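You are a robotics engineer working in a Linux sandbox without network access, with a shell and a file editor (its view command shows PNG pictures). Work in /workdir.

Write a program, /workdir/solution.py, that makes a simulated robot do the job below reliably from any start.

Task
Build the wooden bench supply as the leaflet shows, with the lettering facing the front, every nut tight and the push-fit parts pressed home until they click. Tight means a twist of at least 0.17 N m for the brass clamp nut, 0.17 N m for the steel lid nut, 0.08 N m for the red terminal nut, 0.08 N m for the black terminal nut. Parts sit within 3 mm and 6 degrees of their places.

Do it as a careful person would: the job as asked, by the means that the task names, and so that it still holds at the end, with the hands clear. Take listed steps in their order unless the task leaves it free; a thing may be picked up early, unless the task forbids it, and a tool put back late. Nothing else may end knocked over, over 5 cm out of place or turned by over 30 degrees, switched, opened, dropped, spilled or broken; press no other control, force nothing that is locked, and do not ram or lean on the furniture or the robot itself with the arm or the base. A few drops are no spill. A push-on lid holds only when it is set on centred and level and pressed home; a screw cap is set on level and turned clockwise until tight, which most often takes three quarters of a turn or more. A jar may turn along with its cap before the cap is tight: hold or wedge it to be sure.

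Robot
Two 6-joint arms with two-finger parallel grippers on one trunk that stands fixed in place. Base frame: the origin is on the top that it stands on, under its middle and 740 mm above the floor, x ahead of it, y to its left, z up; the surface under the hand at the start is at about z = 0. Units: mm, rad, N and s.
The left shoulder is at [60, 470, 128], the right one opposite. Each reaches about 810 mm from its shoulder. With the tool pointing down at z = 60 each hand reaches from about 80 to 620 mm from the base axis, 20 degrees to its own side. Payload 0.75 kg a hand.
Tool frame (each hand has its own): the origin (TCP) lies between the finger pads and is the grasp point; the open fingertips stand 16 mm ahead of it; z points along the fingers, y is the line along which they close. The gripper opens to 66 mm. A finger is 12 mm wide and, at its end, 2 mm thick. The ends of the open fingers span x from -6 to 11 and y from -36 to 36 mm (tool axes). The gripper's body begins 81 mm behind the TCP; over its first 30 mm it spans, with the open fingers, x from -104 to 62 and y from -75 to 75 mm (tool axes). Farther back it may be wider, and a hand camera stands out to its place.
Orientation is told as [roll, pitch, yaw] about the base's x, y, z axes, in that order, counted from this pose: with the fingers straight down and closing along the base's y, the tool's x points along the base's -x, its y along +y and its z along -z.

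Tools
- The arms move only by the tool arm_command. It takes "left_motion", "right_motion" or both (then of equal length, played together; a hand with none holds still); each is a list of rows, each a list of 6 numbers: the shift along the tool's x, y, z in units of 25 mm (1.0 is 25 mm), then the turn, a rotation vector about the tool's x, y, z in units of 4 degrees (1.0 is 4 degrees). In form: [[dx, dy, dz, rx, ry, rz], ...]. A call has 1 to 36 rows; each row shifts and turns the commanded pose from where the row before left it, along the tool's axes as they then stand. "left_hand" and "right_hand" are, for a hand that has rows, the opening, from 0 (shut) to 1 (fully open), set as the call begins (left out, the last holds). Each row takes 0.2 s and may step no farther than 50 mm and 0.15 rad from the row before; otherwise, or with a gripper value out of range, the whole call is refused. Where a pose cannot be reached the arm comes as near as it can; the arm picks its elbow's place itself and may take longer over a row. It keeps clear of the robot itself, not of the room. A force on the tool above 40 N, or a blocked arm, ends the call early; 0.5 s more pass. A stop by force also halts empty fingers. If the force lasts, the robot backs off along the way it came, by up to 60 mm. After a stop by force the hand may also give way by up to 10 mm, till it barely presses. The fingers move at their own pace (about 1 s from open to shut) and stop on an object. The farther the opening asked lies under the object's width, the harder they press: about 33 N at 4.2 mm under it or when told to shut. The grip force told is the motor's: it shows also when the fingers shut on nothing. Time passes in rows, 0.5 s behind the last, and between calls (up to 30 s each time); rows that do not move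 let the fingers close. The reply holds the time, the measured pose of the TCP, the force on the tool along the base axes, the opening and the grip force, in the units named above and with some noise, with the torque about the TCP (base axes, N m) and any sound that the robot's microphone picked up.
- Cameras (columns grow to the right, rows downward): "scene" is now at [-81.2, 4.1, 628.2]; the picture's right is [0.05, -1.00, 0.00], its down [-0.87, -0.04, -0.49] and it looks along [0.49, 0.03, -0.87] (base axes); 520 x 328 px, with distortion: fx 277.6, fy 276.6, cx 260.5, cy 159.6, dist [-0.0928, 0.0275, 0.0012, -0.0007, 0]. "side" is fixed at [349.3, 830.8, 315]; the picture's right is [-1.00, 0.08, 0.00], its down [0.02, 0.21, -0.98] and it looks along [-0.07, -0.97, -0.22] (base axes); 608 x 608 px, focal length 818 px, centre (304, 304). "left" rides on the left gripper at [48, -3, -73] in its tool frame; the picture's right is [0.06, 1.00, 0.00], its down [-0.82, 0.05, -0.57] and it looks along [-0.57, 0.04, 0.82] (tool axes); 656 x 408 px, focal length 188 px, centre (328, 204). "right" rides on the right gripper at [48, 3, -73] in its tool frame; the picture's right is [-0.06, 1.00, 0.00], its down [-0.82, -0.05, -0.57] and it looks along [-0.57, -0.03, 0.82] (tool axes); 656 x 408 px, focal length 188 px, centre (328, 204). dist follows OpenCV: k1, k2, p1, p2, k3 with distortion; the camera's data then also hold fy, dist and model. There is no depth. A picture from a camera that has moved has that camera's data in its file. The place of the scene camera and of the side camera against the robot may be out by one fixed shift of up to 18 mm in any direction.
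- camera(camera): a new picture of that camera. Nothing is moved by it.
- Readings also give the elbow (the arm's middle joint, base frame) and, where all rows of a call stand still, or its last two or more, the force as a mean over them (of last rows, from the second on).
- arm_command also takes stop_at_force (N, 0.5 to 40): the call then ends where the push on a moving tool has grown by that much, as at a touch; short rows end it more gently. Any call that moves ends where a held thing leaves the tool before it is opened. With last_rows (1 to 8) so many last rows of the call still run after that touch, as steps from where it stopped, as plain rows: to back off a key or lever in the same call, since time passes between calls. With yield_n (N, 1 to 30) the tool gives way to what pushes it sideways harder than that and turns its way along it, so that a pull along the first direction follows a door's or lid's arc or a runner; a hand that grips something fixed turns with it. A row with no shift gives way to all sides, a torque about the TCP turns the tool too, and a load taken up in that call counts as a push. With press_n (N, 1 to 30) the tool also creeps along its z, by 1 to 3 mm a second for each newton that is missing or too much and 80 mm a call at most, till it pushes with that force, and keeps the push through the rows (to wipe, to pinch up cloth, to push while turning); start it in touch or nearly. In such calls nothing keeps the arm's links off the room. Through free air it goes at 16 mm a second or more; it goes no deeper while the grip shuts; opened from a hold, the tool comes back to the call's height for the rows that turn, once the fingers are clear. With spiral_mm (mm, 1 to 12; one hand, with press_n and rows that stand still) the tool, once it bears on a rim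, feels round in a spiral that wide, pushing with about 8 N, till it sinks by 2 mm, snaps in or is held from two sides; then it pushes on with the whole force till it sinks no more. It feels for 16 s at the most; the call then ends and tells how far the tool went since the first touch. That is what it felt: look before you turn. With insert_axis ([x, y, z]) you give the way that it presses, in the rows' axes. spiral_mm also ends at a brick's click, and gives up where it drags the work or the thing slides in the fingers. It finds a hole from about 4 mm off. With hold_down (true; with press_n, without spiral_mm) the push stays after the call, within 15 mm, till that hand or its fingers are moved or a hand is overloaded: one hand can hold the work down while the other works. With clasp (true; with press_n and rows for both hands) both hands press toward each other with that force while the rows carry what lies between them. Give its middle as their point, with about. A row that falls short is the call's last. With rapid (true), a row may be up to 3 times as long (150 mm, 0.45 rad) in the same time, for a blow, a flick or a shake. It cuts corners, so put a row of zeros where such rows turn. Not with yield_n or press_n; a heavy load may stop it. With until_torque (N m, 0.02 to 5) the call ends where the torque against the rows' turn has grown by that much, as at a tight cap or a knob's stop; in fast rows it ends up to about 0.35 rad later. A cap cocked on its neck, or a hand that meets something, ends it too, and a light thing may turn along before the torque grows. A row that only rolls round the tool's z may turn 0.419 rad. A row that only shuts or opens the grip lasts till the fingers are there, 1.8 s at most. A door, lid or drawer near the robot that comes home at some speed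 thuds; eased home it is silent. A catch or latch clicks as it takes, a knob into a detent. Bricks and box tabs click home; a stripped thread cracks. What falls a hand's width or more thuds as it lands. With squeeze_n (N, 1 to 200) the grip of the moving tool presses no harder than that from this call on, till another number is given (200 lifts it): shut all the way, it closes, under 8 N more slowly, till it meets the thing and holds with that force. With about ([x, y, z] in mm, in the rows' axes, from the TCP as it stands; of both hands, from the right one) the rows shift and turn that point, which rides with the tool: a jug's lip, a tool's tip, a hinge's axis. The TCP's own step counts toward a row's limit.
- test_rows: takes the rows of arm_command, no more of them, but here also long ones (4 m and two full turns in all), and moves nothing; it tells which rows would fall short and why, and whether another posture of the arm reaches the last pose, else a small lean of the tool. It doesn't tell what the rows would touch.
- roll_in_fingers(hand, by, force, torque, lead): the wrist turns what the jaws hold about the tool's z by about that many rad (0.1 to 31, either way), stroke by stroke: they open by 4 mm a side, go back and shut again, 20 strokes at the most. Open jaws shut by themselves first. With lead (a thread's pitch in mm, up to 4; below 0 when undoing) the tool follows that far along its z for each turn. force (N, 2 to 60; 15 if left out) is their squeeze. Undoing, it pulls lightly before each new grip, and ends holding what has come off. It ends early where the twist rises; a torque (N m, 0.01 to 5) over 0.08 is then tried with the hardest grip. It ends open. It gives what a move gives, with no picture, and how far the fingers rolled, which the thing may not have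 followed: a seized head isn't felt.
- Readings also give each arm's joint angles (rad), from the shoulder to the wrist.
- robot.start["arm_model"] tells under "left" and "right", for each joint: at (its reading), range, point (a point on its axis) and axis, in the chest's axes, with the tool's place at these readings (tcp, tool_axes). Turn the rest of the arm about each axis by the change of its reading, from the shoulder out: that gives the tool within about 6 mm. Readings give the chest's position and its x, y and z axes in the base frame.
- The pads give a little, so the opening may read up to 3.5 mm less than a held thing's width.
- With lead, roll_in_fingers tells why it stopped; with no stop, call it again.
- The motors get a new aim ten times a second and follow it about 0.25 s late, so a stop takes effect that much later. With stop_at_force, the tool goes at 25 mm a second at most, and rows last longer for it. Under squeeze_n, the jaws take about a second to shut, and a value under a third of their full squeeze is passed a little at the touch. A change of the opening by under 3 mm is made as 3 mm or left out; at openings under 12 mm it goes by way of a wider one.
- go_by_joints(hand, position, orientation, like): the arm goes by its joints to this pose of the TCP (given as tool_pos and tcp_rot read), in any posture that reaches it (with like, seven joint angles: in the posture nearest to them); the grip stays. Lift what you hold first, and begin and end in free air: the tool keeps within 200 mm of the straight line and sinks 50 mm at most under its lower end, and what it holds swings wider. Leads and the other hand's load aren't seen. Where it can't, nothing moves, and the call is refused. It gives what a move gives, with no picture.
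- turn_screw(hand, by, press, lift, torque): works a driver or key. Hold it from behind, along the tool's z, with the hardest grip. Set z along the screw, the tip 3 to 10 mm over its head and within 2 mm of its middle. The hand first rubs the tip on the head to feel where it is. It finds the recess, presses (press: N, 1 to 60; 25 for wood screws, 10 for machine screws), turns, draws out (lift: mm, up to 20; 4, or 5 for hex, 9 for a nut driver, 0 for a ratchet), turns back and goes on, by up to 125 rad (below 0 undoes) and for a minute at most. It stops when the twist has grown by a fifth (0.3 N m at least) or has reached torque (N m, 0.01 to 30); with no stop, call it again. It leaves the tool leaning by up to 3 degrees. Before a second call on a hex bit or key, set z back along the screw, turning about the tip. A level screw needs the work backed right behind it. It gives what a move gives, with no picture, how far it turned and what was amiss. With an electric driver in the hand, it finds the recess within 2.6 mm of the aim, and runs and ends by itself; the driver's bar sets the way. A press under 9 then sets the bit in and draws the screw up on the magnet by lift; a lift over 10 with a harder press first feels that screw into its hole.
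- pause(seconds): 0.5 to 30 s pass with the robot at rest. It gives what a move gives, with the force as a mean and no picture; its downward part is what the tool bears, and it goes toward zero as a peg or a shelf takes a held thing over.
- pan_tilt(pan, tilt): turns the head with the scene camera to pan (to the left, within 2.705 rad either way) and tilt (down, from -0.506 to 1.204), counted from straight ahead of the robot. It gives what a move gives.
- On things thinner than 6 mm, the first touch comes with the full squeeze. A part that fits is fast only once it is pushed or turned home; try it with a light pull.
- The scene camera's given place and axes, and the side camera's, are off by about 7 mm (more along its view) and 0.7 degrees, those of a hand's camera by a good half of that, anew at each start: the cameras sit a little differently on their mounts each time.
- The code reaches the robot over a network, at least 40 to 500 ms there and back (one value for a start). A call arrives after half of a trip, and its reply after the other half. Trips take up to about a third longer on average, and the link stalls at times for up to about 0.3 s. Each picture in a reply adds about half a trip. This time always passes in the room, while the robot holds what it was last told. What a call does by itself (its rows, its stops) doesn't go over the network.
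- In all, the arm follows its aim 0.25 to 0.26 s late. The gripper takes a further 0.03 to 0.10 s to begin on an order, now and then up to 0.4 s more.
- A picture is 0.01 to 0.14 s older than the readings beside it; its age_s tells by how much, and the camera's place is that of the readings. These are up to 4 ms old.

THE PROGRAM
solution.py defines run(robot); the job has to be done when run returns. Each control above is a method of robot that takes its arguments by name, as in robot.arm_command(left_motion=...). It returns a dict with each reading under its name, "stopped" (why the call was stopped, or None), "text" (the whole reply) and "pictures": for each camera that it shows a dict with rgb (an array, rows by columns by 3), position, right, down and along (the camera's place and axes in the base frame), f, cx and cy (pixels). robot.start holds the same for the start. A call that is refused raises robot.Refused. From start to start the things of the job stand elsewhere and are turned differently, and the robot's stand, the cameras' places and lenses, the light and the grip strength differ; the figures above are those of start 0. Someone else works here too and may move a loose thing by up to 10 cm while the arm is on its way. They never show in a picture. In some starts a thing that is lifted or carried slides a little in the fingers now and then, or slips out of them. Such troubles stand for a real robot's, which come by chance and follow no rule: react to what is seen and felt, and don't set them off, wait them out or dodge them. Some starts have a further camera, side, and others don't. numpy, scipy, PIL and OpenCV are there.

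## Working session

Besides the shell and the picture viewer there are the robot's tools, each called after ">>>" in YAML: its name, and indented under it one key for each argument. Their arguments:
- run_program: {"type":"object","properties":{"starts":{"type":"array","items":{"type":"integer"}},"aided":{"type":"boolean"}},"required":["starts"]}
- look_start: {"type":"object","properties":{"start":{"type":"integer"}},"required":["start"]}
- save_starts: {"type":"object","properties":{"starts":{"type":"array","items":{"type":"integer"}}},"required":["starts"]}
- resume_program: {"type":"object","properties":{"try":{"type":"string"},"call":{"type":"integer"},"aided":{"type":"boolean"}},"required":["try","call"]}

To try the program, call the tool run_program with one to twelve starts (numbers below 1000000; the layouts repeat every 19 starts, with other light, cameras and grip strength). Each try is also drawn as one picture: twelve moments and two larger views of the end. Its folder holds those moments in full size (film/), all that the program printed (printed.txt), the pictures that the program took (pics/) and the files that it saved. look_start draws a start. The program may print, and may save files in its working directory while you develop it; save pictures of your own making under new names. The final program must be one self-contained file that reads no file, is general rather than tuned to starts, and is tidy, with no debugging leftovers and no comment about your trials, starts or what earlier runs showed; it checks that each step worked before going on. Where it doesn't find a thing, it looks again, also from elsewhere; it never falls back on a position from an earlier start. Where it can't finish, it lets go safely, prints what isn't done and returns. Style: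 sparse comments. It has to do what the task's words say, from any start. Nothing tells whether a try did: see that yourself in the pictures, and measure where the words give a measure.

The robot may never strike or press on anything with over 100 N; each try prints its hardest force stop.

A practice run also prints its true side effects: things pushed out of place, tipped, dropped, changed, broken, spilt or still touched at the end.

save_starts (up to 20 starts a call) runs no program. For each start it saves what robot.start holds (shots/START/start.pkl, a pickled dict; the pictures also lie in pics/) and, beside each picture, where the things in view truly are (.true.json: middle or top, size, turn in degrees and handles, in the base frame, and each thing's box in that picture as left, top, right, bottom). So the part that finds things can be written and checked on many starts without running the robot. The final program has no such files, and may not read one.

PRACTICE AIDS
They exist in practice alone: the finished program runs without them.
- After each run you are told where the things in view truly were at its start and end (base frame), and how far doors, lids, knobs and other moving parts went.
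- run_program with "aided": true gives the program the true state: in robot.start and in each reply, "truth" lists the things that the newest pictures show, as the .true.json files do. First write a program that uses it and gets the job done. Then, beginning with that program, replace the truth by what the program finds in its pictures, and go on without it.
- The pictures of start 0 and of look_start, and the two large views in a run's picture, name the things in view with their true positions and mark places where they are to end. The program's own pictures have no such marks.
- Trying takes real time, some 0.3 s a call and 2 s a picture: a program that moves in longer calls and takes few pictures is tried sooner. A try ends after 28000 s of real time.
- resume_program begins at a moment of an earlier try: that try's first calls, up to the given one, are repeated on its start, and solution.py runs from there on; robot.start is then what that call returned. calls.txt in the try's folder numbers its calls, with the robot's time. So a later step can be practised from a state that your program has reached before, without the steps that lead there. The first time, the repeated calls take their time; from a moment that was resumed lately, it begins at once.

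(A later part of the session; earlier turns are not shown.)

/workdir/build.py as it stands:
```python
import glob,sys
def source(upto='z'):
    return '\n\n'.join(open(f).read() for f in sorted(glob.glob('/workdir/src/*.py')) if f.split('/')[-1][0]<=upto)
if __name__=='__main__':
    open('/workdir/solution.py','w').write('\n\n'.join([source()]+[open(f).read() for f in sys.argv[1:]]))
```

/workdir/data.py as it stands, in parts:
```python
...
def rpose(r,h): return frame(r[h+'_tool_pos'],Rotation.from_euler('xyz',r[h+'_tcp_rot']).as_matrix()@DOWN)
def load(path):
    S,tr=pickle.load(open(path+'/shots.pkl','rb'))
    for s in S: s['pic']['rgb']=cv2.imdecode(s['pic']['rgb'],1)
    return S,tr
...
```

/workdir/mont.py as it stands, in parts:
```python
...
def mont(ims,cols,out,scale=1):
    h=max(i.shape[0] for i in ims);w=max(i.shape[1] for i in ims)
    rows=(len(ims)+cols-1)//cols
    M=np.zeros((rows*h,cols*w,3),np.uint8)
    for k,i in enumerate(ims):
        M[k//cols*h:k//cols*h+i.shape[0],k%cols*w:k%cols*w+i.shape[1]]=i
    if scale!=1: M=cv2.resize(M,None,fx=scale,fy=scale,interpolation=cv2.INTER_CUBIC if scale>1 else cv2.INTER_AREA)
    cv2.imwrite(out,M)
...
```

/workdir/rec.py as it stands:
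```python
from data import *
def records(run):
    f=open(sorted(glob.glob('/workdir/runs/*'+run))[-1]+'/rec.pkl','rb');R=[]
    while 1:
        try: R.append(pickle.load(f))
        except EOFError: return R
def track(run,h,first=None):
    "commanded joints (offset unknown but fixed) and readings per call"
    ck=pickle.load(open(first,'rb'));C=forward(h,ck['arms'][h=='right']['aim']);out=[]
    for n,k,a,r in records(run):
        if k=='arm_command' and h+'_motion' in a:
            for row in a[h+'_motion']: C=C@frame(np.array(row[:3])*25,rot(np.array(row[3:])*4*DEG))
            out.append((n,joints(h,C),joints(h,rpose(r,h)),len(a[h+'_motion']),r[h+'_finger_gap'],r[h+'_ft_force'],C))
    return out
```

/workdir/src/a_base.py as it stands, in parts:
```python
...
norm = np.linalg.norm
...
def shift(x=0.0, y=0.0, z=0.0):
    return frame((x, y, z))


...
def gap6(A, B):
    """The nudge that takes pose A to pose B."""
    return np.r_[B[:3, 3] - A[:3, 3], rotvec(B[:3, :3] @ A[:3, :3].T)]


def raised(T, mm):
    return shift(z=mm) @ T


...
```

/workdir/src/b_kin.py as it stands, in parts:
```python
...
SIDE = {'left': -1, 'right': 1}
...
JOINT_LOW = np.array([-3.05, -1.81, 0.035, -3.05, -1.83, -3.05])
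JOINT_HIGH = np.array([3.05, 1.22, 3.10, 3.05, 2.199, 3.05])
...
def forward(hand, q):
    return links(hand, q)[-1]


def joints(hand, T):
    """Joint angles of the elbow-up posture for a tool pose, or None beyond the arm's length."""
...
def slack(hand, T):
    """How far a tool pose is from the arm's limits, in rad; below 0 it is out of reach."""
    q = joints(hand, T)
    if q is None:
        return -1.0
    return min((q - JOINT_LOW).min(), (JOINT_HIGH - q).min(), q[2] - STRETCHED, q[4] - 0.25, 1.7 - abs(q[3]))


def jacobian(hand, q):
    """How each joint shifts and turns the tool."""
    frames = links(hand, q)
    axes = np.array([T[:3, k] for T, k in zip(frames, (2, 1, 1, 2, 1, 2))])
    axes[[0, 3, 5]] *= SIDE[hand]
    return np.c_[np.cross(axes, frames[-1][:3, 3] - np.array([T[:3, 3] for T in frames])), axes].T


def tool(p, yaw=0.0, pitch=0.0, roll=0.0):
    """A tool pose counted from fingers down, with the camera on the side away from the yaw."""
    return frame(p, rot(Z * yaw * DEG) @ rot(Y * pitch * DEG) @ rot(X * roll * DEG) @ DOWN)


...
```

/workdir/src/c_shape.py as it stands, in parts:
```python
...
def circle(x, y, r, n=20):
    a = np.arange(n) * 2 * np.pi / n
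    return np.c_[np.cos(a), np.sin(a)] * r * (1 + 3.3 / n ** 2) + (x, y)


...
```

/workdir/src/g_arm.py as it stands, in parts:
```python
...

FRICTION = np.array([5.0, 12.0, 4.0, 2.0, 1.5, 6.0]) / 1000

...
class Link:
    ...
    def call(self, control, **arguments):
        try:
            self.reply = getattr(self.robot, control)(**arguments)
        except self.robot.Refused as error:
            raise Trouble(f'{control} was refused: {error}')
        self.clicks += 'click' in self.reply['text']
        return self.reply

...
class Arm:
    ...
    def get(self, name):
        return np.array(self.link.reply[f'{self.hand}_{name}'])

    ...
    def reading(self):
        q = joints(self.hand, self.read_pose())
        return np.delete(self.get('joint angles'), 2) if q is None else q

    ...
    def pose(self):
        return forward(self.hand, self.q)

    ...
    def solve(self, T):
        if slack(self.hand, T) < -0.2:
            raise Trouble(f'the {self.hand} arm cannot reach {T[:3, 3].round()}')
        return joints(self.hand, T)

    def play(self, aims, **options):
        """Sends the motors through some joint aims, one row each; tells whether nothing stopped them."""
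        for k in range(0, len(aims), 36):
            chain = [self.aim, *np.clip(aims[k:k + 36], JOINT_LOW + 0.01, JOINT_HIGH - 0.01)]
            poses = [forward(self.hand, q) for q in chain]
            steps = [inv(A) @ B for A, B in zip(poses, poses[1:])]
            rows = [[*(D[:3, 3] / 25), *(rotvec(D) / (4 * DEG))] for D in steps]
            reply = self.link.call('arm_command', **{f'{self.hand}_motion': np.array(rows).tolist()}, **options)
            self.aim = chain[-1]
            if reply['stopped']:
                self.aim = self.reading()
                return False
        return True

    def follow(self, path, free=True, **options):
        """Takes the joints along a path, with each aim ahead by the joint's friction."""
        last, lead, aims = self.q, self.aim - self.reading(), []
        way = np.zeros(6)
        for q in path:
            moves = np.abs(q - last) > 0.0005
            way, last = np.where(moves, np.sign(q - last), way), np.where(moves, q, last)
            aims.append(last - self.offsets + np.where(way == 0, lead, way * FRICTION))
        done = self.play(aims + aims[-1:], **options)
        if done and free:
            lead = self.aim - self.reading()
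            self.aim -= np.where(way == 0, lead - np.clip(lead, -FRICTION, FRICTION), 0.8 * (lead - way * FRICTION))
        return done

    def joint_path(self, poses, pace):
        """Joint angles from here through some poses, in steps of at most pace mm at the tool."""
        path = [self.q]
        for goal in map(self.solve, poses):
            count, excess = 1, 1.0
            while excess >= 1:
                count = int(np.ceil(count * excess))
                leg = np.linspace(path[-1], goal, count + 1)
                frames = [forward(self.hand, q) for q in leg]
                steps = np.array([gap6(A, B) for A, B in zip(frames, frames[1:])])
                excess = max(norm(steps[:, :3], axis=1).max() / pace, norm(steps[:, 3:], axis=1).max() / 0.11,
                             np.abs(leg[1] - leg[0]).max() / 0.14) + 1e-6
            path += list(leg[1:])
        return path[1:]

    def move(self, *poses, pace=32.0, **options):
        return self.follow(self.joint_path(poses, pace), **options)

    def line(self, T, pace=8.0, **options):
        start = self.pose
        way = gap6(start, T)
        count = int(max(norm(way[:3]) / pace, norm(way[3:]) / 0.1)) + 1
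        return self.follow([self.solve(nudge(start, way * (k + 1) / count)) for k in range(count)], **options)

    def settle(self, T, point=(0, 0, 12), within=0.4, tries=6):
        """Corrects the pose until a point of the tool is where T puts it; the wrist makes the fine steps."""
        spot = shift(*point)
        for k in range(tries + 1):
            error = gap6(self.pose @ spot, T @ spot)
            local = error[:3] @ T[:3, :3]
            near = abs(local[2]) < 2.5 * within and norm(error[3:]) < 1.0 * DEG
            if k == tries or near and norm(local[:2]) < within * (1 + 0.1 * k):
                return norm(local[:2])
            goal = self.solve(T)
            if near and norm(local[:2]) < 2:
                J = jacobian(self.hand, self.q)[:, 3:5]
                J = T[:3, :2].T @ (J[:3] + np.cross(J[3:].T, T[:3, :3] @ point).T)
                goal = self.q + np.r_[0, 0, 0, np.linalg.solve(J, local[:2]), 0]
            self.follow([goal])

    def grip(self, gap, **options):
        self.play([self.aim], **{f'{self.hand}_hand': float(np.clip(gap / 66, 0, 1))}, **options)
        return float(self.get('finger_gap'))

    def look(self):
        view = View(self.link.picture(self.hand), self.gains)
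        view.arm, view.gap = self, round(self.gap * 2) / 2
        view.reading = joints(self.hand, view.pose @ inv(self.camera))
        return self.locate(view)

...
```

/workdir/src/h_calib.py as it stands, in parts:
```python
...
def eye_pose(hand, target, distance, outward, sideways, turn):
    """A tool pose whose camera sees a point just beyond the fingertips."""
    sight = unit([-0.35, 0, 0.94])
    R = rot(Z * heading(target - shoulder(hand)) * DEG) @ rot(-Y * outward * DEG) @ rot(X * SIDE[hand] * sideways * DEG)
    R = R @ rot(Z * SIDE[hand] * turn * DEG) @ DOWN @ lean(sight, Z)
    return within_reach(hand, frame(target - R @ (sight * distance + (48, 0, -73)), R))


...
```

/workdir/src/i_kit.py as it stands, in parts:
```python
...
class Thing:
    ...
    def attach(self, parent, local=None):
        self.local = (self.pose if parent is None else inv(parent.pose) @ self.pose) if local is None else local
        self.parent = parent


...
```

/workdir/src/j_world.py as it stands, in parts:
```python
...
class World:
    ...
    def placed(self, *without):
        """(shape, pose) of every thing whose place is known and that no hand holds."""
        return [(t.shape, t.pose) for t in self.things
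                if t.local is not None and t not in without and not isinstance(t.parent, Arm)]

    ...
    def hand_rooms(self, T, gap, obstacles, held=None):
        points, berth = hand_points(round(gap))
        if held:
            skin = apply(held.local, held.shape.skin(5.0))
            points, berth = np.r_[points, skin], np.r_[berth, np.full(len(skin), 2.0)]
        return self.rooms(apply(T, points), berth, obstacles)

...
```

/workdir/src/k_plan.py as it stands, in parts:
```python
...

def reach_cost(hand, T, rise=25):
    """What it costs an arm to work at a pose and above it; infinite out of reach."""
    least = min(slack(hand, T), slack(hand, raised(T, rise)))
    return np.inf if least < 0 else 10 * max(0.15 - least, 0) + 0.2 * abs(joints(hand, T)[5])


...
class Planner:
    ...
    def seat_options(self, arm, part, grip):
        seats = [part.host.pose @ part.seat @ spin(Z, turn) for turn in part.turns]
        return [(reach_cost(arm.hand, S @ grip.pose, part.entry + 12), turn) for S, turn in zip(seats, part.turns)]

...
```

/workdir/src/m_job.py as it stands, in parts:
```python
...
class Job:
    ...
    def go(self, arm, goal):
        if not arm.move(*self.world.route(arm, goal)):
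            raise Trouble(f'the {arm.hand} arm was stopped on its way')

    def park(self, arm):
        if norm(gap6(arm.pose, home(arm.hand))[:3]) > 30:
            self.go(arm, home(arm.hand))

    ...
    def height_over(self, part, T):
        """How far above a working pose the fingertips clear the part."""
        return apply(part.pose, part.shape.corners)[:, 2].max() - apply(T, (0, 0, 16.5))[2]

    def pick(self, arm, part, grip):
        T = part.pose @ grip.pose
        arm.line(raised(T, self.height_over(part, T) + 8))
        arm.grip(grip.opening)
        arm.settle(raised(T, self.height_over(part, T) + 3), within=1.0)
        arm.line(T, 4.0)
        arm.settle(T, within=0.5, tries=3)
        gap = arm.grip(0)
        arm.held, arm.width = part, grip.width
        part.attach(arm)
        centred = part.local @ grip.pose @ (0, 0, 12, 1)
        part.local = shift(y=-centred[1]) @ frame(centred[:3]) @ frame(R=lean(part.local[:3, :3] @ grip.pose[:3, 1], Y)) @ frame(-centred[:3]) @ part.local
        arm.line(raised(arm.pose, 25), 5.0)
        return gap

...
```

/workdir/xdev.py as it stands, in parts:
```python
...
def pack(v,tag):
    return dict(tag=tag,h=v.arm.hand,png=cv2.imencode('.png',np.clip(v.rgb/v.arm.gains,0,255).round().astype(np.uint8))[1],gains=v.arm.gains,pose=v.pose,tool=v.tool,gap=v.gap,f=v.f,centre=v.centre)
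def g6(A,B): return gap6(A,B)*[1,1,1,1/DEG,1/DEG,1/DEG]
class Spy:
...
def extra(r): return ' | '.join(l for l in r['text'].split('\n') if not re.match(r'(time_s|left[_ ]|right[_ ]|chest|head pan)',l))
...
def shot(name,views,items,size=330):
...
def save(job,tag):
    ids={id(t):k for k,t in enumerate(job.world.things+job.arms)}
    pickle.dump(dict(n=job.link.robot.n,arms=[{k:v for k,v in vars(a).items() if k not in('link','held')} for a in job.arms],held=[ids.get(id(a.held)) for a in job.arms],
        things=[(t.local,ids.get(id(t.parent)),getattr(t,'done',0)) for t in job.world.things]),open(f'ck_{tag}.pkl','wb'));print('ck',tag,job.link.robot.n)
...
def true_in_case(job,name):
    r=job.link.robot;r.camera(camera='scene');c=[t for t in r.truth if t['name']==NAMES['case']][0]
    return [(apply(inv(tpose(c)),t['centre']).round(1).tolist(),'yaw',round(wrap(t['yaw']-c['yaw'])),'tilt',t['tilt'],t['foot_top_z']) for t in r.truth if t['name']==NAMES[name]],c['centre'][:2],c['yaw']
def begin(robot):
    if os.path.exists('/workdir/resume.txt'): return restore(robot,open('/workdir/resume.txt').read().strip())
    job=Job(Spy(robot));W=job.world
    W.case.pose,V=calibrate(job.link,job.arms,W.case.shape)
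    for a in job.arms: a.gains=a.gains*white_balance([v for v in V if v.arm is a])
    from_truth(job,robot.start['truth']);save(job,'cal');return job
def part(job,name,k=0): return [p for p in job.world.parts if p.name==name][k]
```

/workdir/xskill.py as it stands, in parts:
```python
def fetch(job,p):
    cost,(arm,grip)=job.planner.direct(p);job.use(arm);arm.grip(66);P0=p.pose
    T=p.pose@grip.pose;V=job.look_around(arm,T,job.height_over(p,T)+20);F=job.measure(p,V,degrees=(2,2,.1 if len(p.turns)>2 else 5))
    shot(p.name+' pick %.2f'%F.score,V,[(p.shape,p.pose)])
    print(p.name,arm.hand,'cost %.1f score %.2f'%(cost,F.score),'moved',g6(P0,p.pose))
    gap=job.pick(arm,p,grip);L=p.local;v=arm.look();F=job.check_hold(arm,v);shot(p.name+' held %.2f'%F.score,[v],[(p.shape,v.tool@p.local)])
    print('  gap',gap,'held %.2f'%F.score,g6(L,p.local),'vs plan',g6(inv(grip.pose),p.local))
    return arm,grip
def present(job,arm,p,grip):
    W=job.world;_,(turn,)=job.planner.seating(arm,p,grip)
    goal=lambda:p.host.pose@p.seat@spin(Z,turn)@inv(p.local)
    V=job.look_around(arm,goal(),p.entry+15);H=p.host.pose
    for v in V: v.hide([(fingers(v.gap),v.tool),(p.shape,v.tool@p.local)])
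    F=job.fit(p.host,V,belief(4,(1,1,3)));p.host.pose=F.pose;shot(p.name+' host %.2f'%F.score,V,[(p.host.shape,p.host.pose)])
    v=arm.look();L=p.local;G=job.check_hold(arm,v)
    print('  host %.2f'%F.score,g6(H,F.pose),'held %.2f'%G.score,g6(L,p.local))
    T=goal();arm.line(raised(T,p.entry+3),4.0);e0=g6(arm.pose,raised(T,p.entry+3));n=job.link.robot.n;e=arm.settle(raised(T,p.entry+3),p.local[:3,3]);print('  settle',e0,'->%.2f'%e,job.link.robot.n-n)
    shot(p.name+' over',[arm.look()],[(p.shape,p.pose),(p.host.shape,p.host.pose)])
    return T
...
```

```bash
cd /workdir && python3 - <<'E'
from rec import *
np.set_printoptions(formatter={'float':lambda x:'%6.2f'%x})
h='right';O=track('016_start7',h,'runs/015_start7/ck_cal.pkl');R={r[0]:r[3] for r in records('016_start7')}
A=[];B=[]
for o in O[:52]:
    r=R[o[0]];J=jacobian(h,o[2]);w=np.r_[np.array(r[h+'_ft_force'])/1000,r[h+'_wrist_torque']];tau=-J.T@w
    A.append((o[1]-o[2]));B.append(tau)
    if 79<o[0]<104: print(o[0],(o[1]-o[2])*1000,tau,r['time_s'],np.array(r[h+'_joint angles'])[[1,3,5]]*1000)
A=np.array(A);B=np.array(B);m=np.array([73<o[0]<112 for o in O[:52]])
for j in range(6):
    p=np.polyfit(A[m,j],B[m,j],1);print(j,p,'res',(B[m,j]-np.polyval(p,A[m,j])).std().round(3),'of',B[m,j].std().round(3))
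E
```

```text
80 [  1.73 -36.52  -8.82  -0.55  -0.34   0.41] [  0.15  -1.34   2.02   0.10   2.29   0.05] 135.2 [541.00 1236.00 1386.00]
81 [  1.33 -36.26  -9.25   1.47  -3.94  -0.79] [ -0.23  -1.33   0.91  -0.09   1.39   0.06] 136.2 [541.00 1237.00 1382.00]
82 [  1.40 -36.44  -9.15  -0.28   1.01   0.37] [ -0.05  -1.36   1.22   0.01   1.63   0.01] 137.2 [541.00 1237.00 1375.00]
83 [  1.67 -35.59  -9.91  -8.42   6.41   0.64] [ -0.57  -1.82   0.82  -0.24   1.64   0.03] 138.3 [539.00 1237.00 1375.00]
84 [  1.36 -33.91 -11.64   1.53   1.83  -0.14] [ -0.07  -2.07  -0.21   0.04   0.89   0.06] 139.3 [539.00 1237.00 1384.00]
85 [  0.24 -11.30 -24.93   1.03   4.21 -10.21] [  0.01  -2.73  -3.86   0.00  -1.80  -0.07] 140.3 [546.00 1236.00 1389.00]
86 [ -0.56 -11.34 -28.37  -5.18   6.81   2.31] [  0.27  -2.23  -2.40   0.05  -0.92  -0.03] 141.4 [548.00 1232.00 1386.00]
88 [ -1.27 -41.03 -10.07  -3.42  -4.29   2.60] [ -0.34  -2.47  -1.27  -0.08   0.10   0.09] 142.8 [548.00 1203.00 1412.00]
89 [ -0.76 -41.44 -16.40  -1.07   0.40   3.53] [ -0.39  -2.89  -1.76  -0.06   0.04   0.13] 143.8 [546.00 1203.00 1424.00]
90 [ -1.07 -45.05 -13.44  -0.33  -1.83  -0.18] [ -0.04  -3.08  -2.11  -0.03  -0.17   0.06] 145.1 [546.00 1182.00 1440.00]
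91 [ -1.28 -48.45 -11.34   3.19  -3.46  -7.00] [  0.30  -3.34  -1.63   0.11   0.40  -0.05] 146.3 [546.00 1176.00 1456.00]
92 [ -0.85 -46.76 -17.90  -1.24   1.21   3.07] [ -0.30  -3.31  -1.74  -0.06   0.29   0.07] 147.6 [543.00 1159.00 1470.00]
93 [ -0.61 -36.86 -27.12  -0.57   6.63  -0.99] [ -0.43  -2.10  -0.44  -0.14   0.72   0.08] 148.8 [531.00 1157.00 1477.00]
94 [ -1.34 -33.84 -33.82  -1.41   7.20  -9.04] [  0.11  -3.04  -1.73   0.03   0.14  -0.10] 150.1 [525.00 1148.00 1492.00]
95 [ -1.20 -32.91 -27.52  -5.54   4.83   4.35] [ -0.22  -3.35  -2.27  -0.13  -0.17   0.03] 151.4 [525.00 1129.00 1511.00]
96 [ -1.43 -17.96   1.92  -1.84  -8.30   1.89] [  0.38  -1.12  -1.38   0.11  -0.67   0.00] 152.7 [534.00 1122.00 1504.00]
97 [ -0.84 -40.36   3.69   0.01  -4.73   2.30] [  0.15  -0.95   1.62   0.15   1.87   0.01] 153.9 [534.00 1134.00 1487.00]
98 [ -0.58 -36.98  -5.70  -0.06   3.22  -0.77] [  0.22  -1.39   1.47   0.08   1.94   0.04] 155.1 [534.00 1155.00 1463.00]
99 [ -0.65 -12.85   3.13  -2.08  -6.73  -7.68] [  0.37  -0.49  -0.22   0.09   0.00  -0.11] 156.4 [536.00 1159.00 1457.00]
100 [ -0.73 -11.31  -6.92  -1.60   3.88   1.33] [ -0.33  -0.63   0.05  -0.11   0.32   0.10] 157.8 [536.00 1183.00 1431.00]
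101 [ -0.10 -11.19  -3.76   0.99  -0.37  -8.07] [ -0.09  -0.36  -0.05  -0.04   0.09  -0.09] 159.1 [541.00 1189.00 1422.00]
102 [ -0.44 -11.26  -5.65  -4.06   1.34   1.15] [  0.43  -0.26   0.27   0.20   0.32   0.06] 160.3 [543.00 1203.00 1405.00]
103 [ -0.09  -6.53 -16.13  -4.13  12.23 -10.56] [ -0.35  -0.88  -0.20  -0.20   0.21  -0.10] 161.5 [543.00 1222.00 1382.00]
0 [-37.98  -0.02] res 0.257 of 0.262
1 [ 39.72  -0.62] res 0.735 of 0.945
2 [ 90.50   0.56] res 1.071 of 1.37
3 [ 15.56   0.01] res 0.092 of 0.1
4 [-45.89   0.47] res 0.906 of 0.934
5 [ 11.43   0.03] res 0.04 of 0.07
```

```bash
cd /workdir && python3 - <<'E'
from rec import *
np.set_printoptions(formatter={'float':lambda x:'%6.1f'%x})
h='right';O=track('016_start7',h,'runs/015_start7/ck_cal.pkl');R={r[0]:r[3] for r in records('016_start7')};last=None
for o in O[:52]:
    r=R[o[0]];J=np.delete(r[h+'_joint angles'],2)*1000
    if 87<o[0]<109: print(o[0],gap6(o[6],rpose(r,h))*[1,1,1,1e3,1e3,1e3],'ik-rep',o[2]*1000-J,'dcmd',(o[1]-last[1])[1:5]*1e3,'dq',(J-lj)[1:5],r[h+'_ft_force'])
    last=o;lj=J
E
head -c 2500 runs/008_start0/printed.txt
```

```text
88 [  -3.3   -2.5  -23.6  -43.7   34.3    3.3] ik-rep [   0.3   -0.8   -1.4   -1.1    1.1    1.0] dcmd [ -27.5  -14.3   -2.1   16.1] dq [   0.0  -29.0   -2.0   26.0] [0.1, 1.0, -4.8]
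89 [  -3.1   -3.4  -25.5  -46.6   33.6    4.1] ik-rep [  -0.2   -1.8    2.0    0.5   -1.2    0.1] dcmd [  -3.5   -3.0    4.0   14.5] dq [  -2.0    0.0    0.0   12.0] [-0.7, -0.1, -6.0]
90 [  -2.7   -2.9  -26.5  -49.4   34.6    0.8] ik-rep [   0.2   -1.4    0.5    0.8   -0.3    0.8] dcmd [  -3.1  -19.5   -4.0   14.6] dq [   0.0  -21.0   -5.0   16.0] [-0.8, -1.2, -6.3]
91 [  -2.1   -3.0  -27.5  -53.7   33.3   -5.4] ik-rep [   0.4   -0.9    0.6   -0.7    0.1    0.7] dcmd [  -3.0   -3.8    4.0   14.8] dq [   0.0   -6.0    2.0   16.0] [1.1, 0.7, -7.0]
92 [  -2.7   -2.7  -28.7  -51.5   37.2    3.8] ik-rep [   0.0   -2.3    3.8    0.7   -3.6    0.6] dcmd [  -2.6  -20.4    0.0   15.0] dq [  -3.0  -17.0    3.0   14.0] [0.0, 0.8, -6.9]
93 [  -2.9   -3.5  -26.5  -46.8   33.2   -0.3] ik-rep [  -0.2   -2.5    2.3    1.1   -0.9   -0.3] dcmd [  -2.4  -12.8   -4.0   15.1] dq [ -12.0   -2.0   -5.0    7.0] [1.4, 3.2, -4.3]
94 [  -4.0   -4.1  -27.0  -48.7   35.6   -7.7] ik-rep [   0.6   -1.6    4.8   -1.1   -1.1    0.8] dcmd [  -2.1  -13.2    4.0   15.3] dq [  -6.0   -9.0    7.0   15.0] [0.1, 0.1, -6.3]
95 [  -3.9   -2.7  -24.7  -42.6   36.2    5.3] ik-rep [   0.4   -2.5    3.7   -1.0   -2.2    1.4] dcmd [   0.1  -13.7   -4.0   15.5] dq [   0.0  -19.0    0.0   19.0] [-1.1, -0.9, -6.9]
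96 [  -1.5   -0.3   -8.4  -19.0   15.4    3.0] ik-rep [   0.6   -2.4    2.4   -1.8   -0.2    1.9] dcmd [  24.1   21.1   -0.1  -18.1] dq [   9.0   -7.0   -3.0   -7.0] [-1.1, -2.9, -2.1]
97 [  -0.2    0.4  -19.1  -34.1   23.6    3.1] ik-rep [   0.0   -2.1    2.5    0.5   -2.5   -0.6] dcmd [ -22.1   13.9    4.1  -15.8] dq [   0.0   12.0    0.0  -17.0] [5.8, 7.7, -1.8]
98 [  -0.6   -0.3  -20.2  -32.4   22.5   -0.1] ik-rep [  -0.3   -3.1    3.7    0.5   -1.6    1.5] dcmd [   2.4   12.8   -0.0  -15.1] dq [   0.0   21.0    0.0  -24.0] [6.2, 7.9, -2.8]
99 [  -1.0   -0.1   -5.5  -12.3   11.0   -7.4] ik-rep [  -0.2   -2.4    2.5   -0.5   -0.1    1.4] dcmd [  26.8   11.6   -0.1  -14.5] dq [   2.0    4.0    3.0   -6.0] [0.7, 0.1, -0.8]
100 [  -1.1   -0.5   -7.7  -10.9    9.5    1.9] ik-rep [  -0.2   -1.0    0.4    0.5    0.5    0.4] dcmd [   2.9   11.9   -3.5  -14.8] dq [   0.0   24.0   -5.0  -26.0] [0.7, 1.8, -1.2]
101 [  -0.6   -1.1   -6.7  -13.0    7.8   -7.8] ik-rep [  -0.8   -2.9    2.7   -0.6   -0.9    1.8] dcmd [   3.2   11.5    3.5  -14.6] dq [   5.0    6.0    2.0   -9.0] [0.2, 0.9, -0.6]
102 [  -1.6   -0.6   -7.3  -10.5   12.2    0.9] ik-rep [  -0.5   -1.4    1.7    1.4   -0.1   -0.4] dcmd [   3.4   11.0   -0.0  -14.5] dq [   2.0   14.0    3.0  -17.0] [1.9, 1.0, -0.5]
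103 [  -1.8   -1.0   -8.0   -6.1    9.2  -11.0] ik-rep [  -0.9   -2.5    3.8    0.5   -2.4    0.2] dcmd [   3.7   10.6   -4.0  -14.4] dq [   0.0   19.0   -3.0  -23.0] [0.1, 1.7, -1.7]
104 [  -2.4   -2.2   -9.2  -15.1   13.5   -9.0] ik-rep [  -0.6   -2.3    2.5    1.0   -0.4    0.7] dcmd [  -0.0   -0.0   -0.0    3.0] dq [   3.0    0.0   -2.0    9.0] [-1.2, -2.4, -1.5]
105 [  -2.4   -1.5   -7.9  -11.2   12.4    4.3] ik-rep [  -0.3   -2.4    4.0   -0.8   -2.5    0.1] dcmd [   1.3    3.6    4.0   -4.6] dq [   0.0    0.0    7.0   -3.0] [0.6, 1.2, -1.3]
106 [  -1.9   -1.6   -8.7  -12.0   11.9   -0.6] ik-rep [  -1.0   -3.2    3.2    0.8   -3.1    0.7] dcmd [   1.4    2.4   -6.6    5.5] dq [   4.0    3.0   -9.0    5.0] [-2.1, -2.0, -2.7]
107 [  -1.8   -1.7   -8.7  -13.9    9.5    0.9] ik-rep [   0.1   -3.3    3.4    0.9   -1.0    0.8] dcmd [  -0.0    0.0    8.2    0.0] dq [   0.0    0.0    5.0   -2.0] [-1.7, -2.3, -2.1]
108 [  -2.6   -2.4  -10.0  -18.1   16.4   -0.4] ik-rep [  -0.7   -2.4    2.9    0.7   -1.6    0.6] dcmd [   0.0    0.0   -6.5   -3.5] dq [   2.0    0.0   -3.0    2.0] [-1.3, -2.5, -3.1]
1 66.0 66.0 0.1
0.75 50.0 50.0 0.0
0.5 33.0 33.0 0.1
0.35 23.0 23.0 0.1
0.2 13.0 13.0 0.2
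0.08 6.0 6.0 0.0
0 0.0 0.0 25.9
unreachable left [325. 500. 200.]
```

```bash
cd /workdir && python3 - <<'E'
p='src/g_arm.py';s=open(p).read()
s=s.replace("def move(self, *poses, pace=32.0","def move(self, *poses, pace=30.0")
s=s.replace('''        for k in range(0, len(aims), 36):
            chain = [self.aim, *np.clip(aims[k:k + 36], JOINT_LOW + 0.01, JOINT_HIGH - 0.01)]
''','''        aims = np.clip(aims, JOINT_LOW + 0.01, JOINT_HIGH - 0.01)
        aims = [q for a, b in zip([self.aim, *aims], aims) for q in self.leg(a, b, 48.0, 0.145)]
        for k in range(0, len(aims), 36):
            chain = [self.aim, *aims[k:k + 36]]
''')
a=s.index('    def joint_path');b=s.index('    def move(')
s=s[:a]+'''    def leg(self, start, goal, mm, rad):
        """Joint angles from start to goal, in steps that shift and turn the tool by no more than this."""
        count, excess = 1, 1.0
        while excess >= 1:
            count = int(np.ceil(count * excess))
            path = np.linspace(start, goal, count + 1)
            frames = [forward(self.hand, q) for q in path]
            steps = np.array([gap6(A, B) for A, B in zip(frames, frames[1:])])
            excess = max(norm(steps[:, :3], axis=1).max() / mm, norm(steps[:, 3:], axis=1).max() / rad,
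                         np.abs(path[1] - path[0]).max() / (1.2 * rad)) + 1e-6
        return list(path[1:])

    def joint_path(self, poses, pace):
        goals = [self.solve(T) for T in poses]
        return [q for a, b in zip([self.q, *goals], goals) for q in self.leg(a, b, pace, 0.12)]

'''+s[b:]
s=s.replace("pace=30.0","pace=36.0")
open(p,'w').write(s)
E
cat > e5.py <<'E'
def run(robot):
    job=Job(Spy(robot));a=job.arms[1];h=a.hand;a.grip(0);out=[]
    T=tool((130,-150,60),75);a.move(raised(T,120),T)
    def rec(tag):
        r=job.link.reply;out.append((tag,a.aim.copy(),a.reading(),np.delete(r[h+'_joint angles'],2),np.array(r.get(h+'_mean force',r[h+'_ft_force'])),np.array(r[h+'_wrist_torque']),r['time_s']))
    for j,step in((3,.0015),(4,.0015),(2,.002),(1,.003),(0,.002)):
        for s in [1]*14+[-1]*20+[1]*6:
            a.play([a.aim+np.eye(6)[j]*s*step]*4);rec(j)
    a.move(raised(T,-38));rec('t')
    for k in range(14):
        a.play([a.aim+np.eye(6)[1]*.015]*4);rec('p')
    for k in range(3):
        a.play([a.aim-np.eye(6)[1]*.07]*4);rec('p')
    pickle.dump(out,open('out.pkl','wb'))
    a.move(raised(T,-40));a.play([a.aim]*15,press_n=15);print(a.pose[:3,3],a.get('ft_force'),extra(job.link.reply))
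    for k in range(2): job.link.call('pause',seconds=1);print(a.pose[:3,3],a.get('ft_force'))
    a.move(T);print(g6(T,a.pose))
E
rm resume.txt; python3 build.py xdev.py e5.py
```

```text
(no output)
```

>>> run_program:
  starts: [7]

```text
start 7: the program ran to its end; ended at 329 s after 225 calls; force stops 2, the hardest at 41 N; side effects: none; picture: runs/017_start7/film.png
truly, at the start (base frame, mm): plywood supply case middle [301.0, -66.0, 46.0], turned -89.0 degrees; ring transformer middle [153.0, 69.0, 15.0], turned -88.0 degrees; steel clamp disc middle [245.0, 185.0, 18.0], turned -87.0 degrees; green regulator board middle [130.0, 174.0, 8.0], turned -130.0 degrees; cream front panel middle [456.0, 170.0, 36.0], turned -87.0 degrees; black back panel middle [501.0, 173.0, 36.0], turned -87.0 degrees; plywood supply lid middle [396.0, -333.0, 17.0], turned -88.0 degrees; brass clamp nut middle [238.0, 64.0, 8.0], turned 22.0 degrees; blue smoothing capacitor middle [191.0, 267.0, 11.0], turned -45.0 degrees; finned heat sink middle [259.0, 234.0, 9.0], turned 3.0 degrees; steel lid nut middle [384.0, 40.0, 8.0], turned 89.0 degrees; steel lid nut middle [375.0, -204.0, 8.0], turned -78.0 degrees; black panel voltmeter middle [227.0, -265.0, 12.0], turned 16.0 degrees; red rocker switch middle [305.0, -218.0, 8.0], turned -47.0 degrees; blue charging outlet middle [115.0, -353.0, 8.0], turned 114.0 degrees; white voltage knob middle [54.0, -68.0, 9.0], turned -142.0 degrees
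truly, at the end (base frame, mm): plywood supply case middle [301.0, -66.0, 46.0], turned -89.0 degrees; ring transformer middle [153.0, 69.0, 15.0], turned -88.0 degrees; steel clamp disc middle [245.0, 185.0, 18.0], turned -87.0 degrees; green regulator board middle [130.0, 174.0, 8.0], turned -130.0 degrees; cream front panel middle [456.0, 170.0, 36.0], turned -87.0 degrees; black back panel middle [501.0, 173.0, 36.0], turned -87.0 degrees; plywood supply lid middle [396.0, -333.0, 17.0], turned -88.0 degrees; brass clamp nut middle [238.0, 64.0, 8.0], turned 22.0 degrees; blue smoothing capacitor middle [191.0, 267.0, 11.0], turned -45.0 degrees; finned heat sink middle [259.0, 234.0, 9.0], turned 3.0 degrees; steel lid nut middle [384.0, 40.0, 8.0], turned 89.0 degrees; steel lid nut middle [375.0, -204.0, 8.0], turned -78.0 degrees; black panel voltmeter middle [227.0, -265.0, 12.0], turned 16.0 degrees; red rocker switch middle [305.0, -218.0, 8.0], turned -47.0 degrees; blue charging outlet middle [115.0, -353.0, 8.0], turned 114.0 degrees; white voltage knob middle [54.0, -68.0, 9.0], turned -142.0 degrees
[ 129.4 -150.9   15.4] [-0.3 -3.5 14.9] stops so far: 2, the hardest at 41 N
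[ 129.4 -150.9   15.4] [-0.7 -3.4 14.5]
[ 129.4 -150.9   15.4] [ 0.2 -3.8 14.6]
[ 1.  -3.4 -6.5 -0.3 -0.1 -0.1]
```

```bash
cd /workdir && cat > plot.py <<'E'
import numpy as np,cv2
def plot(series,title='',size=(400,260)):
    im=np.full((size[1],size[0],3),255,np.uint8);P=np.vstack([np.c_[x,y] for x,y in series]);lo,hi=P.min(0),P.max(0);k=(np.array(size)-40)/np.maximum(hi-lo,1e-9)
    for j,(x,y) in enumerate(series):
        p=((np.c_[x,y]-lo)*k+20);p[:,1]=size[1]-p[:,1];p=p.astype(np.int32);c=[(200,0,0),(0,0,220),(0,150,0),(0,0,0),(200,0,200),(0,160,200)][j%6]
        cv2.polylines(im,[p],False,c,1,cv2.LINE_AA);[cv2.circle(im,tuple(q),2,c,-1) for q in p.tolist()]
    cv2.putText(im,f'{title} x {lo[0]:.1f}..{hi[0]:.1f} y {lo[1]:.1f}..{hi[1]:.1f}',(4,12),0,.4,(0,0,0));return im
E
python3 - <<'E'
from rec import *;from plot import plot
out=pickle.load(open(sorted(glob.glob('runs/*_start7'))[-1]+'/out.pkl','rb'));ims=[];im2=[]
for j in(3,4,2,1,0,'p'):
    O=[o for o in out if o[0]==j];k=1 if j=='p' else j
    A=np.array([o[1]-O[0][1] for o in O])*1e3;Q=np.array([o[2]-O[0][2] for o in O])*1e3
    ims.append(plot([(A[:,k],Q[:,i]) for i in range(5)],f'j{j}'))
    if j=='p':
        for o in O: print(((o[1]-o[2])*1e3).round(0),forward('right',o[2])[:3,3],o[4],o[5])
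mont(ims,3,'v/a.png')
E
```

```text
[-1. 13. -1.  2.  3. -7.] [ 131.3 -154.    16.2] [-0.5   0.11  1.18] [-0.03 -0.03  0.02]
[ 0. 25. -2. -0.  3. -5.] [ 131.2 -154.4   15.3] [-1.43 -2.96 12.26] [ 0.09 -0.07  0.04]
[ 1. 38.  1. -2. -2. -5.] [ 131.3 -154.4   15.3] [-2.56 -7.15 21.62] [ 0.06 -0.02 -0.09]
[ 1. 52.  3. -2. -5. -5.] [ 131.3 -154.4   15.3] [ -2.95 -10.85  30.93] [ 0.09  0.02 -0.05]
[0. 0. 0. 0. 0. 0.] [ 130.6 -153.9   15.3] [ -3.17 -13.3   37.08] [-0.05 -0.02 -0.05]
[ 2. 15. -0. -3.  0.  2.] [ 130.7 -153.9   15.2] [-0.86 -1.19  9.58] [-0.15  0.01 -0.03]
[ 2. 30. -0. -3.  0.  2.] [ 130.7 -153.9   15.2] [-1.82 -6.2  18.84] [ 0.08 -0.03 -0.06]
[ 0. 44.  1. -0. -1. -1.] [ 130.7 -153.9   15.2] [-2.59 -8.95 25.76] [0.06 0.03 0.05]
[ 1. 56.  6. -0. -8. -0.] [ 130.8 -153.8   15.2] [ -3.32 -11.49  34.05] [ 0.08 -0.05 -0.04]
[0. 0. 0. 0. 0. 0.] [ 130.8 -153.7   15.2] [ -2.55 -12.7   38.68] [-0.01  0.04  0.06]
[ 0. 15. -0.  0. -0.  0.] [ 130.8 -153.8   15.3] [-0.15 -1.92  8.89] [-0.1   0.04  0.03]
[-1. 29.  2.  2. -3. -3.] [ 130.8 -153.7   15.2] [-1.51 -9.17 21.46] [ 0.05 -0.06  0.  ]
[ 0. 42.  4. -0. -6.  0.] [ 130.8 -153.7   15.2] [ -2.11 -11.29  28.44] [ 0.05 -0.06 -0.01]
[ -1.  52.  11.   2. -17.  -3.] [ 130.9 -153.6   15.2] [ -3.19 -14.23  37.03] [ 0.06  0.   -0.04]
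[ -1. -10.   4.   0.   1.  -2.] [ 131.  -151.8   16.1] [ 1.3   3.72 -0.4 ] [-0.02  0.    0.05]
[ -1. -16.   5.   1.  -4.  -3.] [ 132.3 -146.2   37.5] [ 0.31  2.24 -2.57] [ 0.08  0.02 -0.01]
[ -1. -15.   5.   1.   0.  -0.] [ 133.9 -139.8   61.4] [ 0.88  4.34 -0.74] [-0.03 -0.02  0.  ]
```

View /workdir/v/a.png

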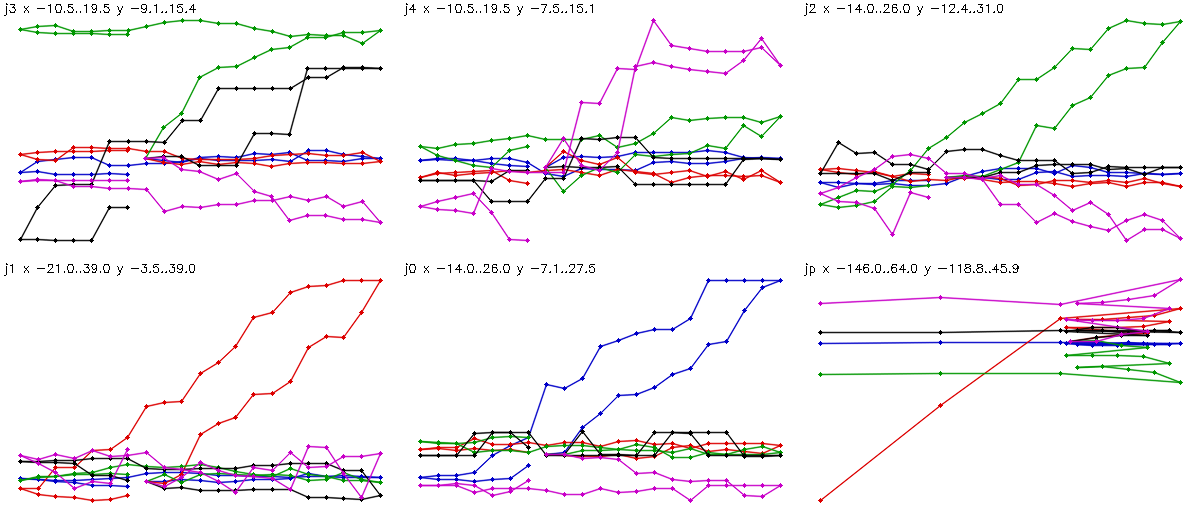

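```bash
cd /workdir
python3 - <<'E'
p='src/g_arm.py';s=open(p).read()
s=s.replace("FRICTION = np.array([5.0, 12.0, 4.0, 2.0, 1.5, 6.0]) / 1000","FRICTION = np.array([4.0, 12.0, 4.0, 2.0, 1.5, 3.0]) / 1000")
s=s.replace("moves = np.abs(q - last) > 0.0005","moves = np.abs(q - last) > 0.0005 + 0.1 * FRICTION")
a=s.index('    def settle(');b=s.index('    def grip(')
s=s[:a]+'''    def fine_step(self, T, point):
        """The step of the shoulder and the wrist that brings a point of the tool and its heading to pose T."""
        spot, q, which = shift(*point), self.q, [1, 3, 4, 5]
        for _ in range(2):
            here, J = forward(self.hand, q), jacobian(self.hand, q)[:, which]
            J = np.r_[J[:3] + np.cross(J[3:].T, here[:3, :3] @ point).T, J[5:]]
            q[which] += np.linalg.solve(J, gap6(here @ spot, T @ spot)[[0, 1, 2, 5]])
        return q - self.q, -1 / J[2, 0]

    def close_in(self, T, point=(0, 0, 12), above=0.0, within=0.4, tries=6):
        """Comes down to some height over a pose, on the arc along which the shoulder alone reaches it."""
        q = self.solve(T)
        per_mm = self.fine_step(T, point)[1] * np.eye(6)[1]
        for _ in range(3):
            self.follow(self.leg(self.q, q - per_mm * (above + 5), 4.0, 0.1))
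            if np.abs(self.fine_step(T, point)[0][3:5]).max() < 0.015:
                break
        for k in range(tries):
            step = self.fine_step(T, point)[0] - per_mm * above
            aside, high = 215 * norm(step[3:5]), step[1] / per_mm[1]
            if aside < within * (1 + 0.1 * k) and -1.2 < high < 0.8:
                break
            step[1] *= not -1.2 < high < 0.8
            self.follow([self.q + step])
        return 215 * norm(self.fine_step(T, point)[0][3:5])

    def dip(self, mm, **options):
        """Lowers the tool by the shoulder alone."""
        step = np.eye(6)[1] * mm / -jacobian(self.hand, self.q)[2, 1]
        return self.follow([self.q + step * k for k in np.linspace(0, 1, int(abs(mm) / 2) + 2)[1:]], free=False, **options)

'''+s[b:]
open(p,'w').write(s)
p='src/m_job.py';s=open(p).read()
a=s.index('        arm.line(raised(T, self.height_over(part, T) + 8))');b=s.index('        gap = arm.grip(0)')
s=s[:a]+'''        arm.grip(grip.opening)
        arm.move(raised(T, self.height_over(part, T) + 5), pace=10.0)
        arm.line(raised(T, 8), 4.0)
        arm.close_in(T, within=0.6, tries=4)
'''+s[b:]
open(p,'w').write(s)
p='src/k_plan.py';s=open(p).read()
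s=s.replace("def reach_cost(hand, T, rise=25):","def reach_cost(hand, T, rise=25, roll=0.0):").replace("0.2 * abs(joints(hand, T)[5])","0.2 * abs(joints(hand, T)[5] - roll)")
s=s.replace("        return [(reach_cost(arm.hand, S @ grip.pose, part.entry + 12), turn)","        roll = -2.7 * SIDE[arm.hand] * (part.way == 'screw')\n        return [(reach_cost(arm.hand, S @ grip.pose, part.entry + 12, roll), turn)")
open(p,'w').write(s)
s=open('xskill.py').read()
a=s.index("    T=goal();arm.line")
s=s[:a]+'''    T=goal();arm.line(raised(T,p.entry+10),4.0);n=job.link.robot.n;e=arm.close_in(raised(T,p.entry),p.local[:3,3],2.5);print('  close_in %.2f'%e,job.link.robot.n-n,err(arm,p,T))
    shot(p.name+' over',[arm.look()],[(p.shape,p.pose),(p.host.shape,p.host.pose)])
    return T
def err(arm,p,T): return g6(T@p.local,p.pose)
def release(job,arm,p):
    arm.grip(arm.width+9);arm.held=None;p.attach(p.host,p.seat);arm.line(raised(arm.pose,30),6.0)
def state(job,arm,p,T,tag): print('  ',tag,err(arm,p,T),'F',arm.get('ft_force'),'M',arm.get('wrist_torque')*100,arm.get('finger_gap'),extra(job.link.reply))
'''
open('xskill.py','w').write(s)
E
cat > e4.py <<'E'
def run(robot):
    job=begin(robot);l,r=job.arms;S=[]
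    def side(a,tag,c,places):
        for d,o,sd,t in places:
            T=eye_pose(a.hand,np.array(c,float),d,o,sd,t)
            if slack(a.hand,T)>0 and job.world.hand_rooms(T,66,job.world.placed()).min()>3: job.go(a,T);S.append(pack(a.look(),tag))
            else: print('skip',tag,o,sd)
    for n in('transformer','disc'):
        p=part(job,n);arm,grip=fetch(job,p);T=present(job,arm,p,grip)
        for k in range(2): arm.dip(4);state(job,arm,p,T,'dip')
        arm.line(raised(T,2 if n=='disc' else -1),3.0,free=False);state(job,arm,p,T,'down')
        release(job,arm,p);print(true_in_case(job,n));save(job,n)
    p=part(job,'brass nut');arm,grip=fetch(job,p);T=present(job,arm,p,grip)
    o=job.arms[1-job.arms.index(arm)];side(o,'side',p.pose[:3,3],[(200,50,0,0),(200,65,-20,0),(220,60,20,0)]);job.park(o);pickle.dump(S,open('views.pkl','wb'))
    for k in range(3): arm.dip(3);state(job,arm,p,T,'dip')
    save(job,'nut');pickle.dump(T,open('T.pkl','wb'))
    for k in range(6):
        arm.play([arm.aim+np.eye(6)[5]*SIDE[arm.hand]*.85]*2);state(job,arm,p,T,'roll')
    print(true_in_case(job,'brass nut'))
E
echo /workdir/runs/015_start7/ck_cal.pkl > resume.txt; python3 build.py xdev.py xskill.py e4.py
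```

```text
(no output)
```

>>> resume_program:
  try: "015_start7"
  call: 56
  aided: true

```text
start 7: the program ran to its end; ended at 292 s after 120 calls; force stops 0; side effects: ws ring nut is still touched; picture: runs/018_start7/film.png
truly, at the start (base frame, mm): plywood supply case middle [301.0, -66.0, 46.0], turned -89.0 degrees; ring transformer middle [153.0, 69.0, 15.0], turned -88.0 degrees; steel clamp disc middle [245.0, 185.0, 18.0], turned -87.0 degrees; green regulator board middle [130.0, 174.0, 8.0], turned -130.0 degrees; cream front panel middle [456.0, 170.0, 36.0], turned -87.0 degrees; black back panel middle [501.0, 173.0, 36.0], turned -87.0 degrees; plywood supply lid middle [396.0, -333.0, 17.0], turned -88.0 degrees; brass clamp nut middle [238.0, 64.0, 8.0], turned 22.0 degrees; blue smoothing capacitor middle [191.0, 267.0, 11.0], turned -45.0 degrees; finned heat sink middle [259.0, 234.0, 9.0], turned 3.0 degrees; steel lid nut middle [384.0, 40.0, 8.0], turned 89.0 degrees; steel lid nut middle [375.0, -204.0, 8.0], turned -78.0 degrees; black panel voltmeter middle [227.0, -265.0, 12.0], turned 16.0 degrees; red rocker switch middle [305.0, -218.0, 8.0], turned -47.0 degrees; blue charging outlet middle [115.0, -353.0, 8.0], turned 114.0 degrees; white voltage knob middle [54.0, -68.0, 9.0], turned -142.0 degrees
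truly, at the end (base frame, mm): plywood supply case middle [300.0, -65.0, 46.0], turned -90.0 degrees; ring transformer middle [341.0, -65.0, 28.0], turned -107.0 degrees; steel clamp disc middle [354.0, -97.0, 33.0], turned -65.0 degrees; green regulator board middle [130.0, 174.0, 8.0], turned -130.0 degrees; cream front panel middle [456.0, 170.0, 36.0], turned -87.0 degrees; black back panel middle [501.0, 173.0, 36.0], turned -87.0 degrees; plywood supply lid middle [396.0, -333.0, 17.0], turned -88.0 degrees; brass clamp nut middle [339.0, -62.0, 65.0], turned -121.0 degrees; blue smoothing capacitor middle [191.0, 267.0, 11.0], turned -45.0 degrees; finned heat sink middle [259.0, 234.0, 9.0], turned 3.0 degrees; steel lid nut middle [384.0, 40.0, 8.0], turned 89.0 degrees; steel lid nut middle [375.0, -204.0, 8.0], turned -78.0 degrees; black panel voltmeter middle [227.0, -265.0, 12.0], turned 16.0 degrees; red rocker switch middle [305.0, -218.0, 8.0], turned -47.0 degrees; blue charging outlet middle [115.0, -353.0, 8.0], turned 114.0 degrees; white voltage knob middle [54.0, -68.0, 9.0], turned -142.0 degrees
 -8.4  3.4  1.5 -0. ]
  gap 56.8 held 0.31 [-1.7 -0.   0.6  0.6 -2.4 -0.1] vs plan [-2.2 -0.   0.7  0.6 -2.4 -0.1]
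  host 0.47 [-0.1 -0.4  0.2 -0.  -0.1 -0. ] held 0.30 [-0.2 -0.  -0.   0.4 -0.6  0.2]
  close_in 1.06 7 [ 0.7 -0.8 43.   0.1 -0.5  0. ]
   dip [ 0.1 -0.8 42.1  0.2 -0.3  0. ] F [-3.1 -4.3 -2.7] M [  9. -11.  -1.] 56.8 
   dip [ 0.6  0.1 41.8  0.3 -0.3  0. ] F [-1.   0.  -2.6] M [-6.  1.  2.] 56.8 
   down [ 0.6  1.5  8.6  0.5 -0.3 -0.2] F [0.7 1.4 5.9] M [-10.   7.  -5.] 56.8 
([([4.7, 39.9, 44.0], 'yaw', -15, 'tilt', 6, [26.0, 63.0])], [301.0, -66.0], -89.0)
ck transformer 94
disc left cost 2.6 score 0.43 moved [-2.4  1.7 -2.   0.2 -0.3 -0. ]
  gap 41.5 held 0.60 [-0.2 -0.1  0.1  0.2 -0.3 -0. ] vs plan [-2.3 -0.1 -1.1  0.2 -0.4 -0. ]
  host 0.40 [-0.3  0.5  0.   0.1 -0.   0. ] held 0.66 [ 0.2 -0.2 -0.2  0.7  0.  -0.1]
  close_in 0.72 7 [ 0.3  0.1 19.6 -0.6 -0.1  0.1]
   dip [ 1.2 -1.3 19.6 -0.9 -0.3  0. ] F [ 3.5 -5.  15.8] M [21. -5.  6.] 41.5 
   dip [ 1.2 -1.4 19.6 -0.9 -0.2  0. ] F [-2.7  6.9 13.7] M [ 11. -16.   8.] 41.5 
   down [-0.3 -1.8  2.9 -0.3  0.2  0.2] F [-2.7  4.2 -0.8] M [ 1. -3. -2.] 7.8 stopped in row 7 (left hand): the held thing left the tool; the commanded pose is now the measured one
([([32.9, 53.4, 33.0], 'yaw', 26, 'tilt', 66, [12.0, 54.0])], [301.0, -66.0], -89.0)
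ck disc 128
brass nut right cost 0.1 score 0.42 moved [-0.2  2.4 -5.1  0.9 -0.9 -0. ]
  gap 22.3 held 0.42 [-1.7 -0.1  0.5 -0.  -2.1 -0. ] vs plan [ 0.4 -0.1  1.  -0.  -1.  -0. ]
  host 0.51 [-0.8  0.1  0.3 -0.1  0.1 -0.9] held 0.49 [ 0.1 -0.1  0.3 -0.1  1.7 -0.1]
  close_in 0.45 7 [-0.3 -0.  11.2  0.4  0.2  0.3]
   dip [-0.6 -2.2  4.  -0.6  0.6  0.4] F [-3.  -5.4 -0.4] M [ 8.  0. -1.] 22.3 
   dip [-0.3 -1.8  4.  -0.6  0.6  0.4] F [-3.7 -6.6  4.2] M [10.  1.  3.] 22.3 
   dip [-0.2 -1.8  4.  -0.6  0.6  0.4] F [-1.3 -1.4  6. ] M [-8. 16. -2.] 22.3 
ck nut 169
   roll [ -1.1  -1.2   4.2  -1.3   0.1 -47.8] F [-1.3 -0.4  6.7] M [ 0. 16.  8.] 22.3 
   roll [ -1.4  -0.1   4.1  -1.6  -0.2 -96.5] F [-1.6 -1.4  4.5] M [15. -1.  6.] 22.3 
   roll [  -2.4   -0.2    4.1   -2.4   -0.7 -144.9] F [-3.  -4.4  2.9] M [12. -2.  5.] 22.3 
   roll [ -2.6  -0.4   3.7   2.6   1.5 166. ] F [-0.3  2.3  8.3] M [-12.   5.   7.] 22.3 
   roll [ -2.8  -0.1   3.6   1.7   1.4 117.3] F [-2.4 -1.   4.5] M [-2. -1. 12.] 22.0 
   roll [-3.   0.7  3.6  0.9  1.3 68.6] F [-1.3 -2.4  5. ] M [ 0.  2. 11.] 22.0 
([([-3.0, 39.0, 65.0], 'yaw', -31, 'tilt', 3, [56.0, 74.0])], [300.0, -65.0], -90.0)
```

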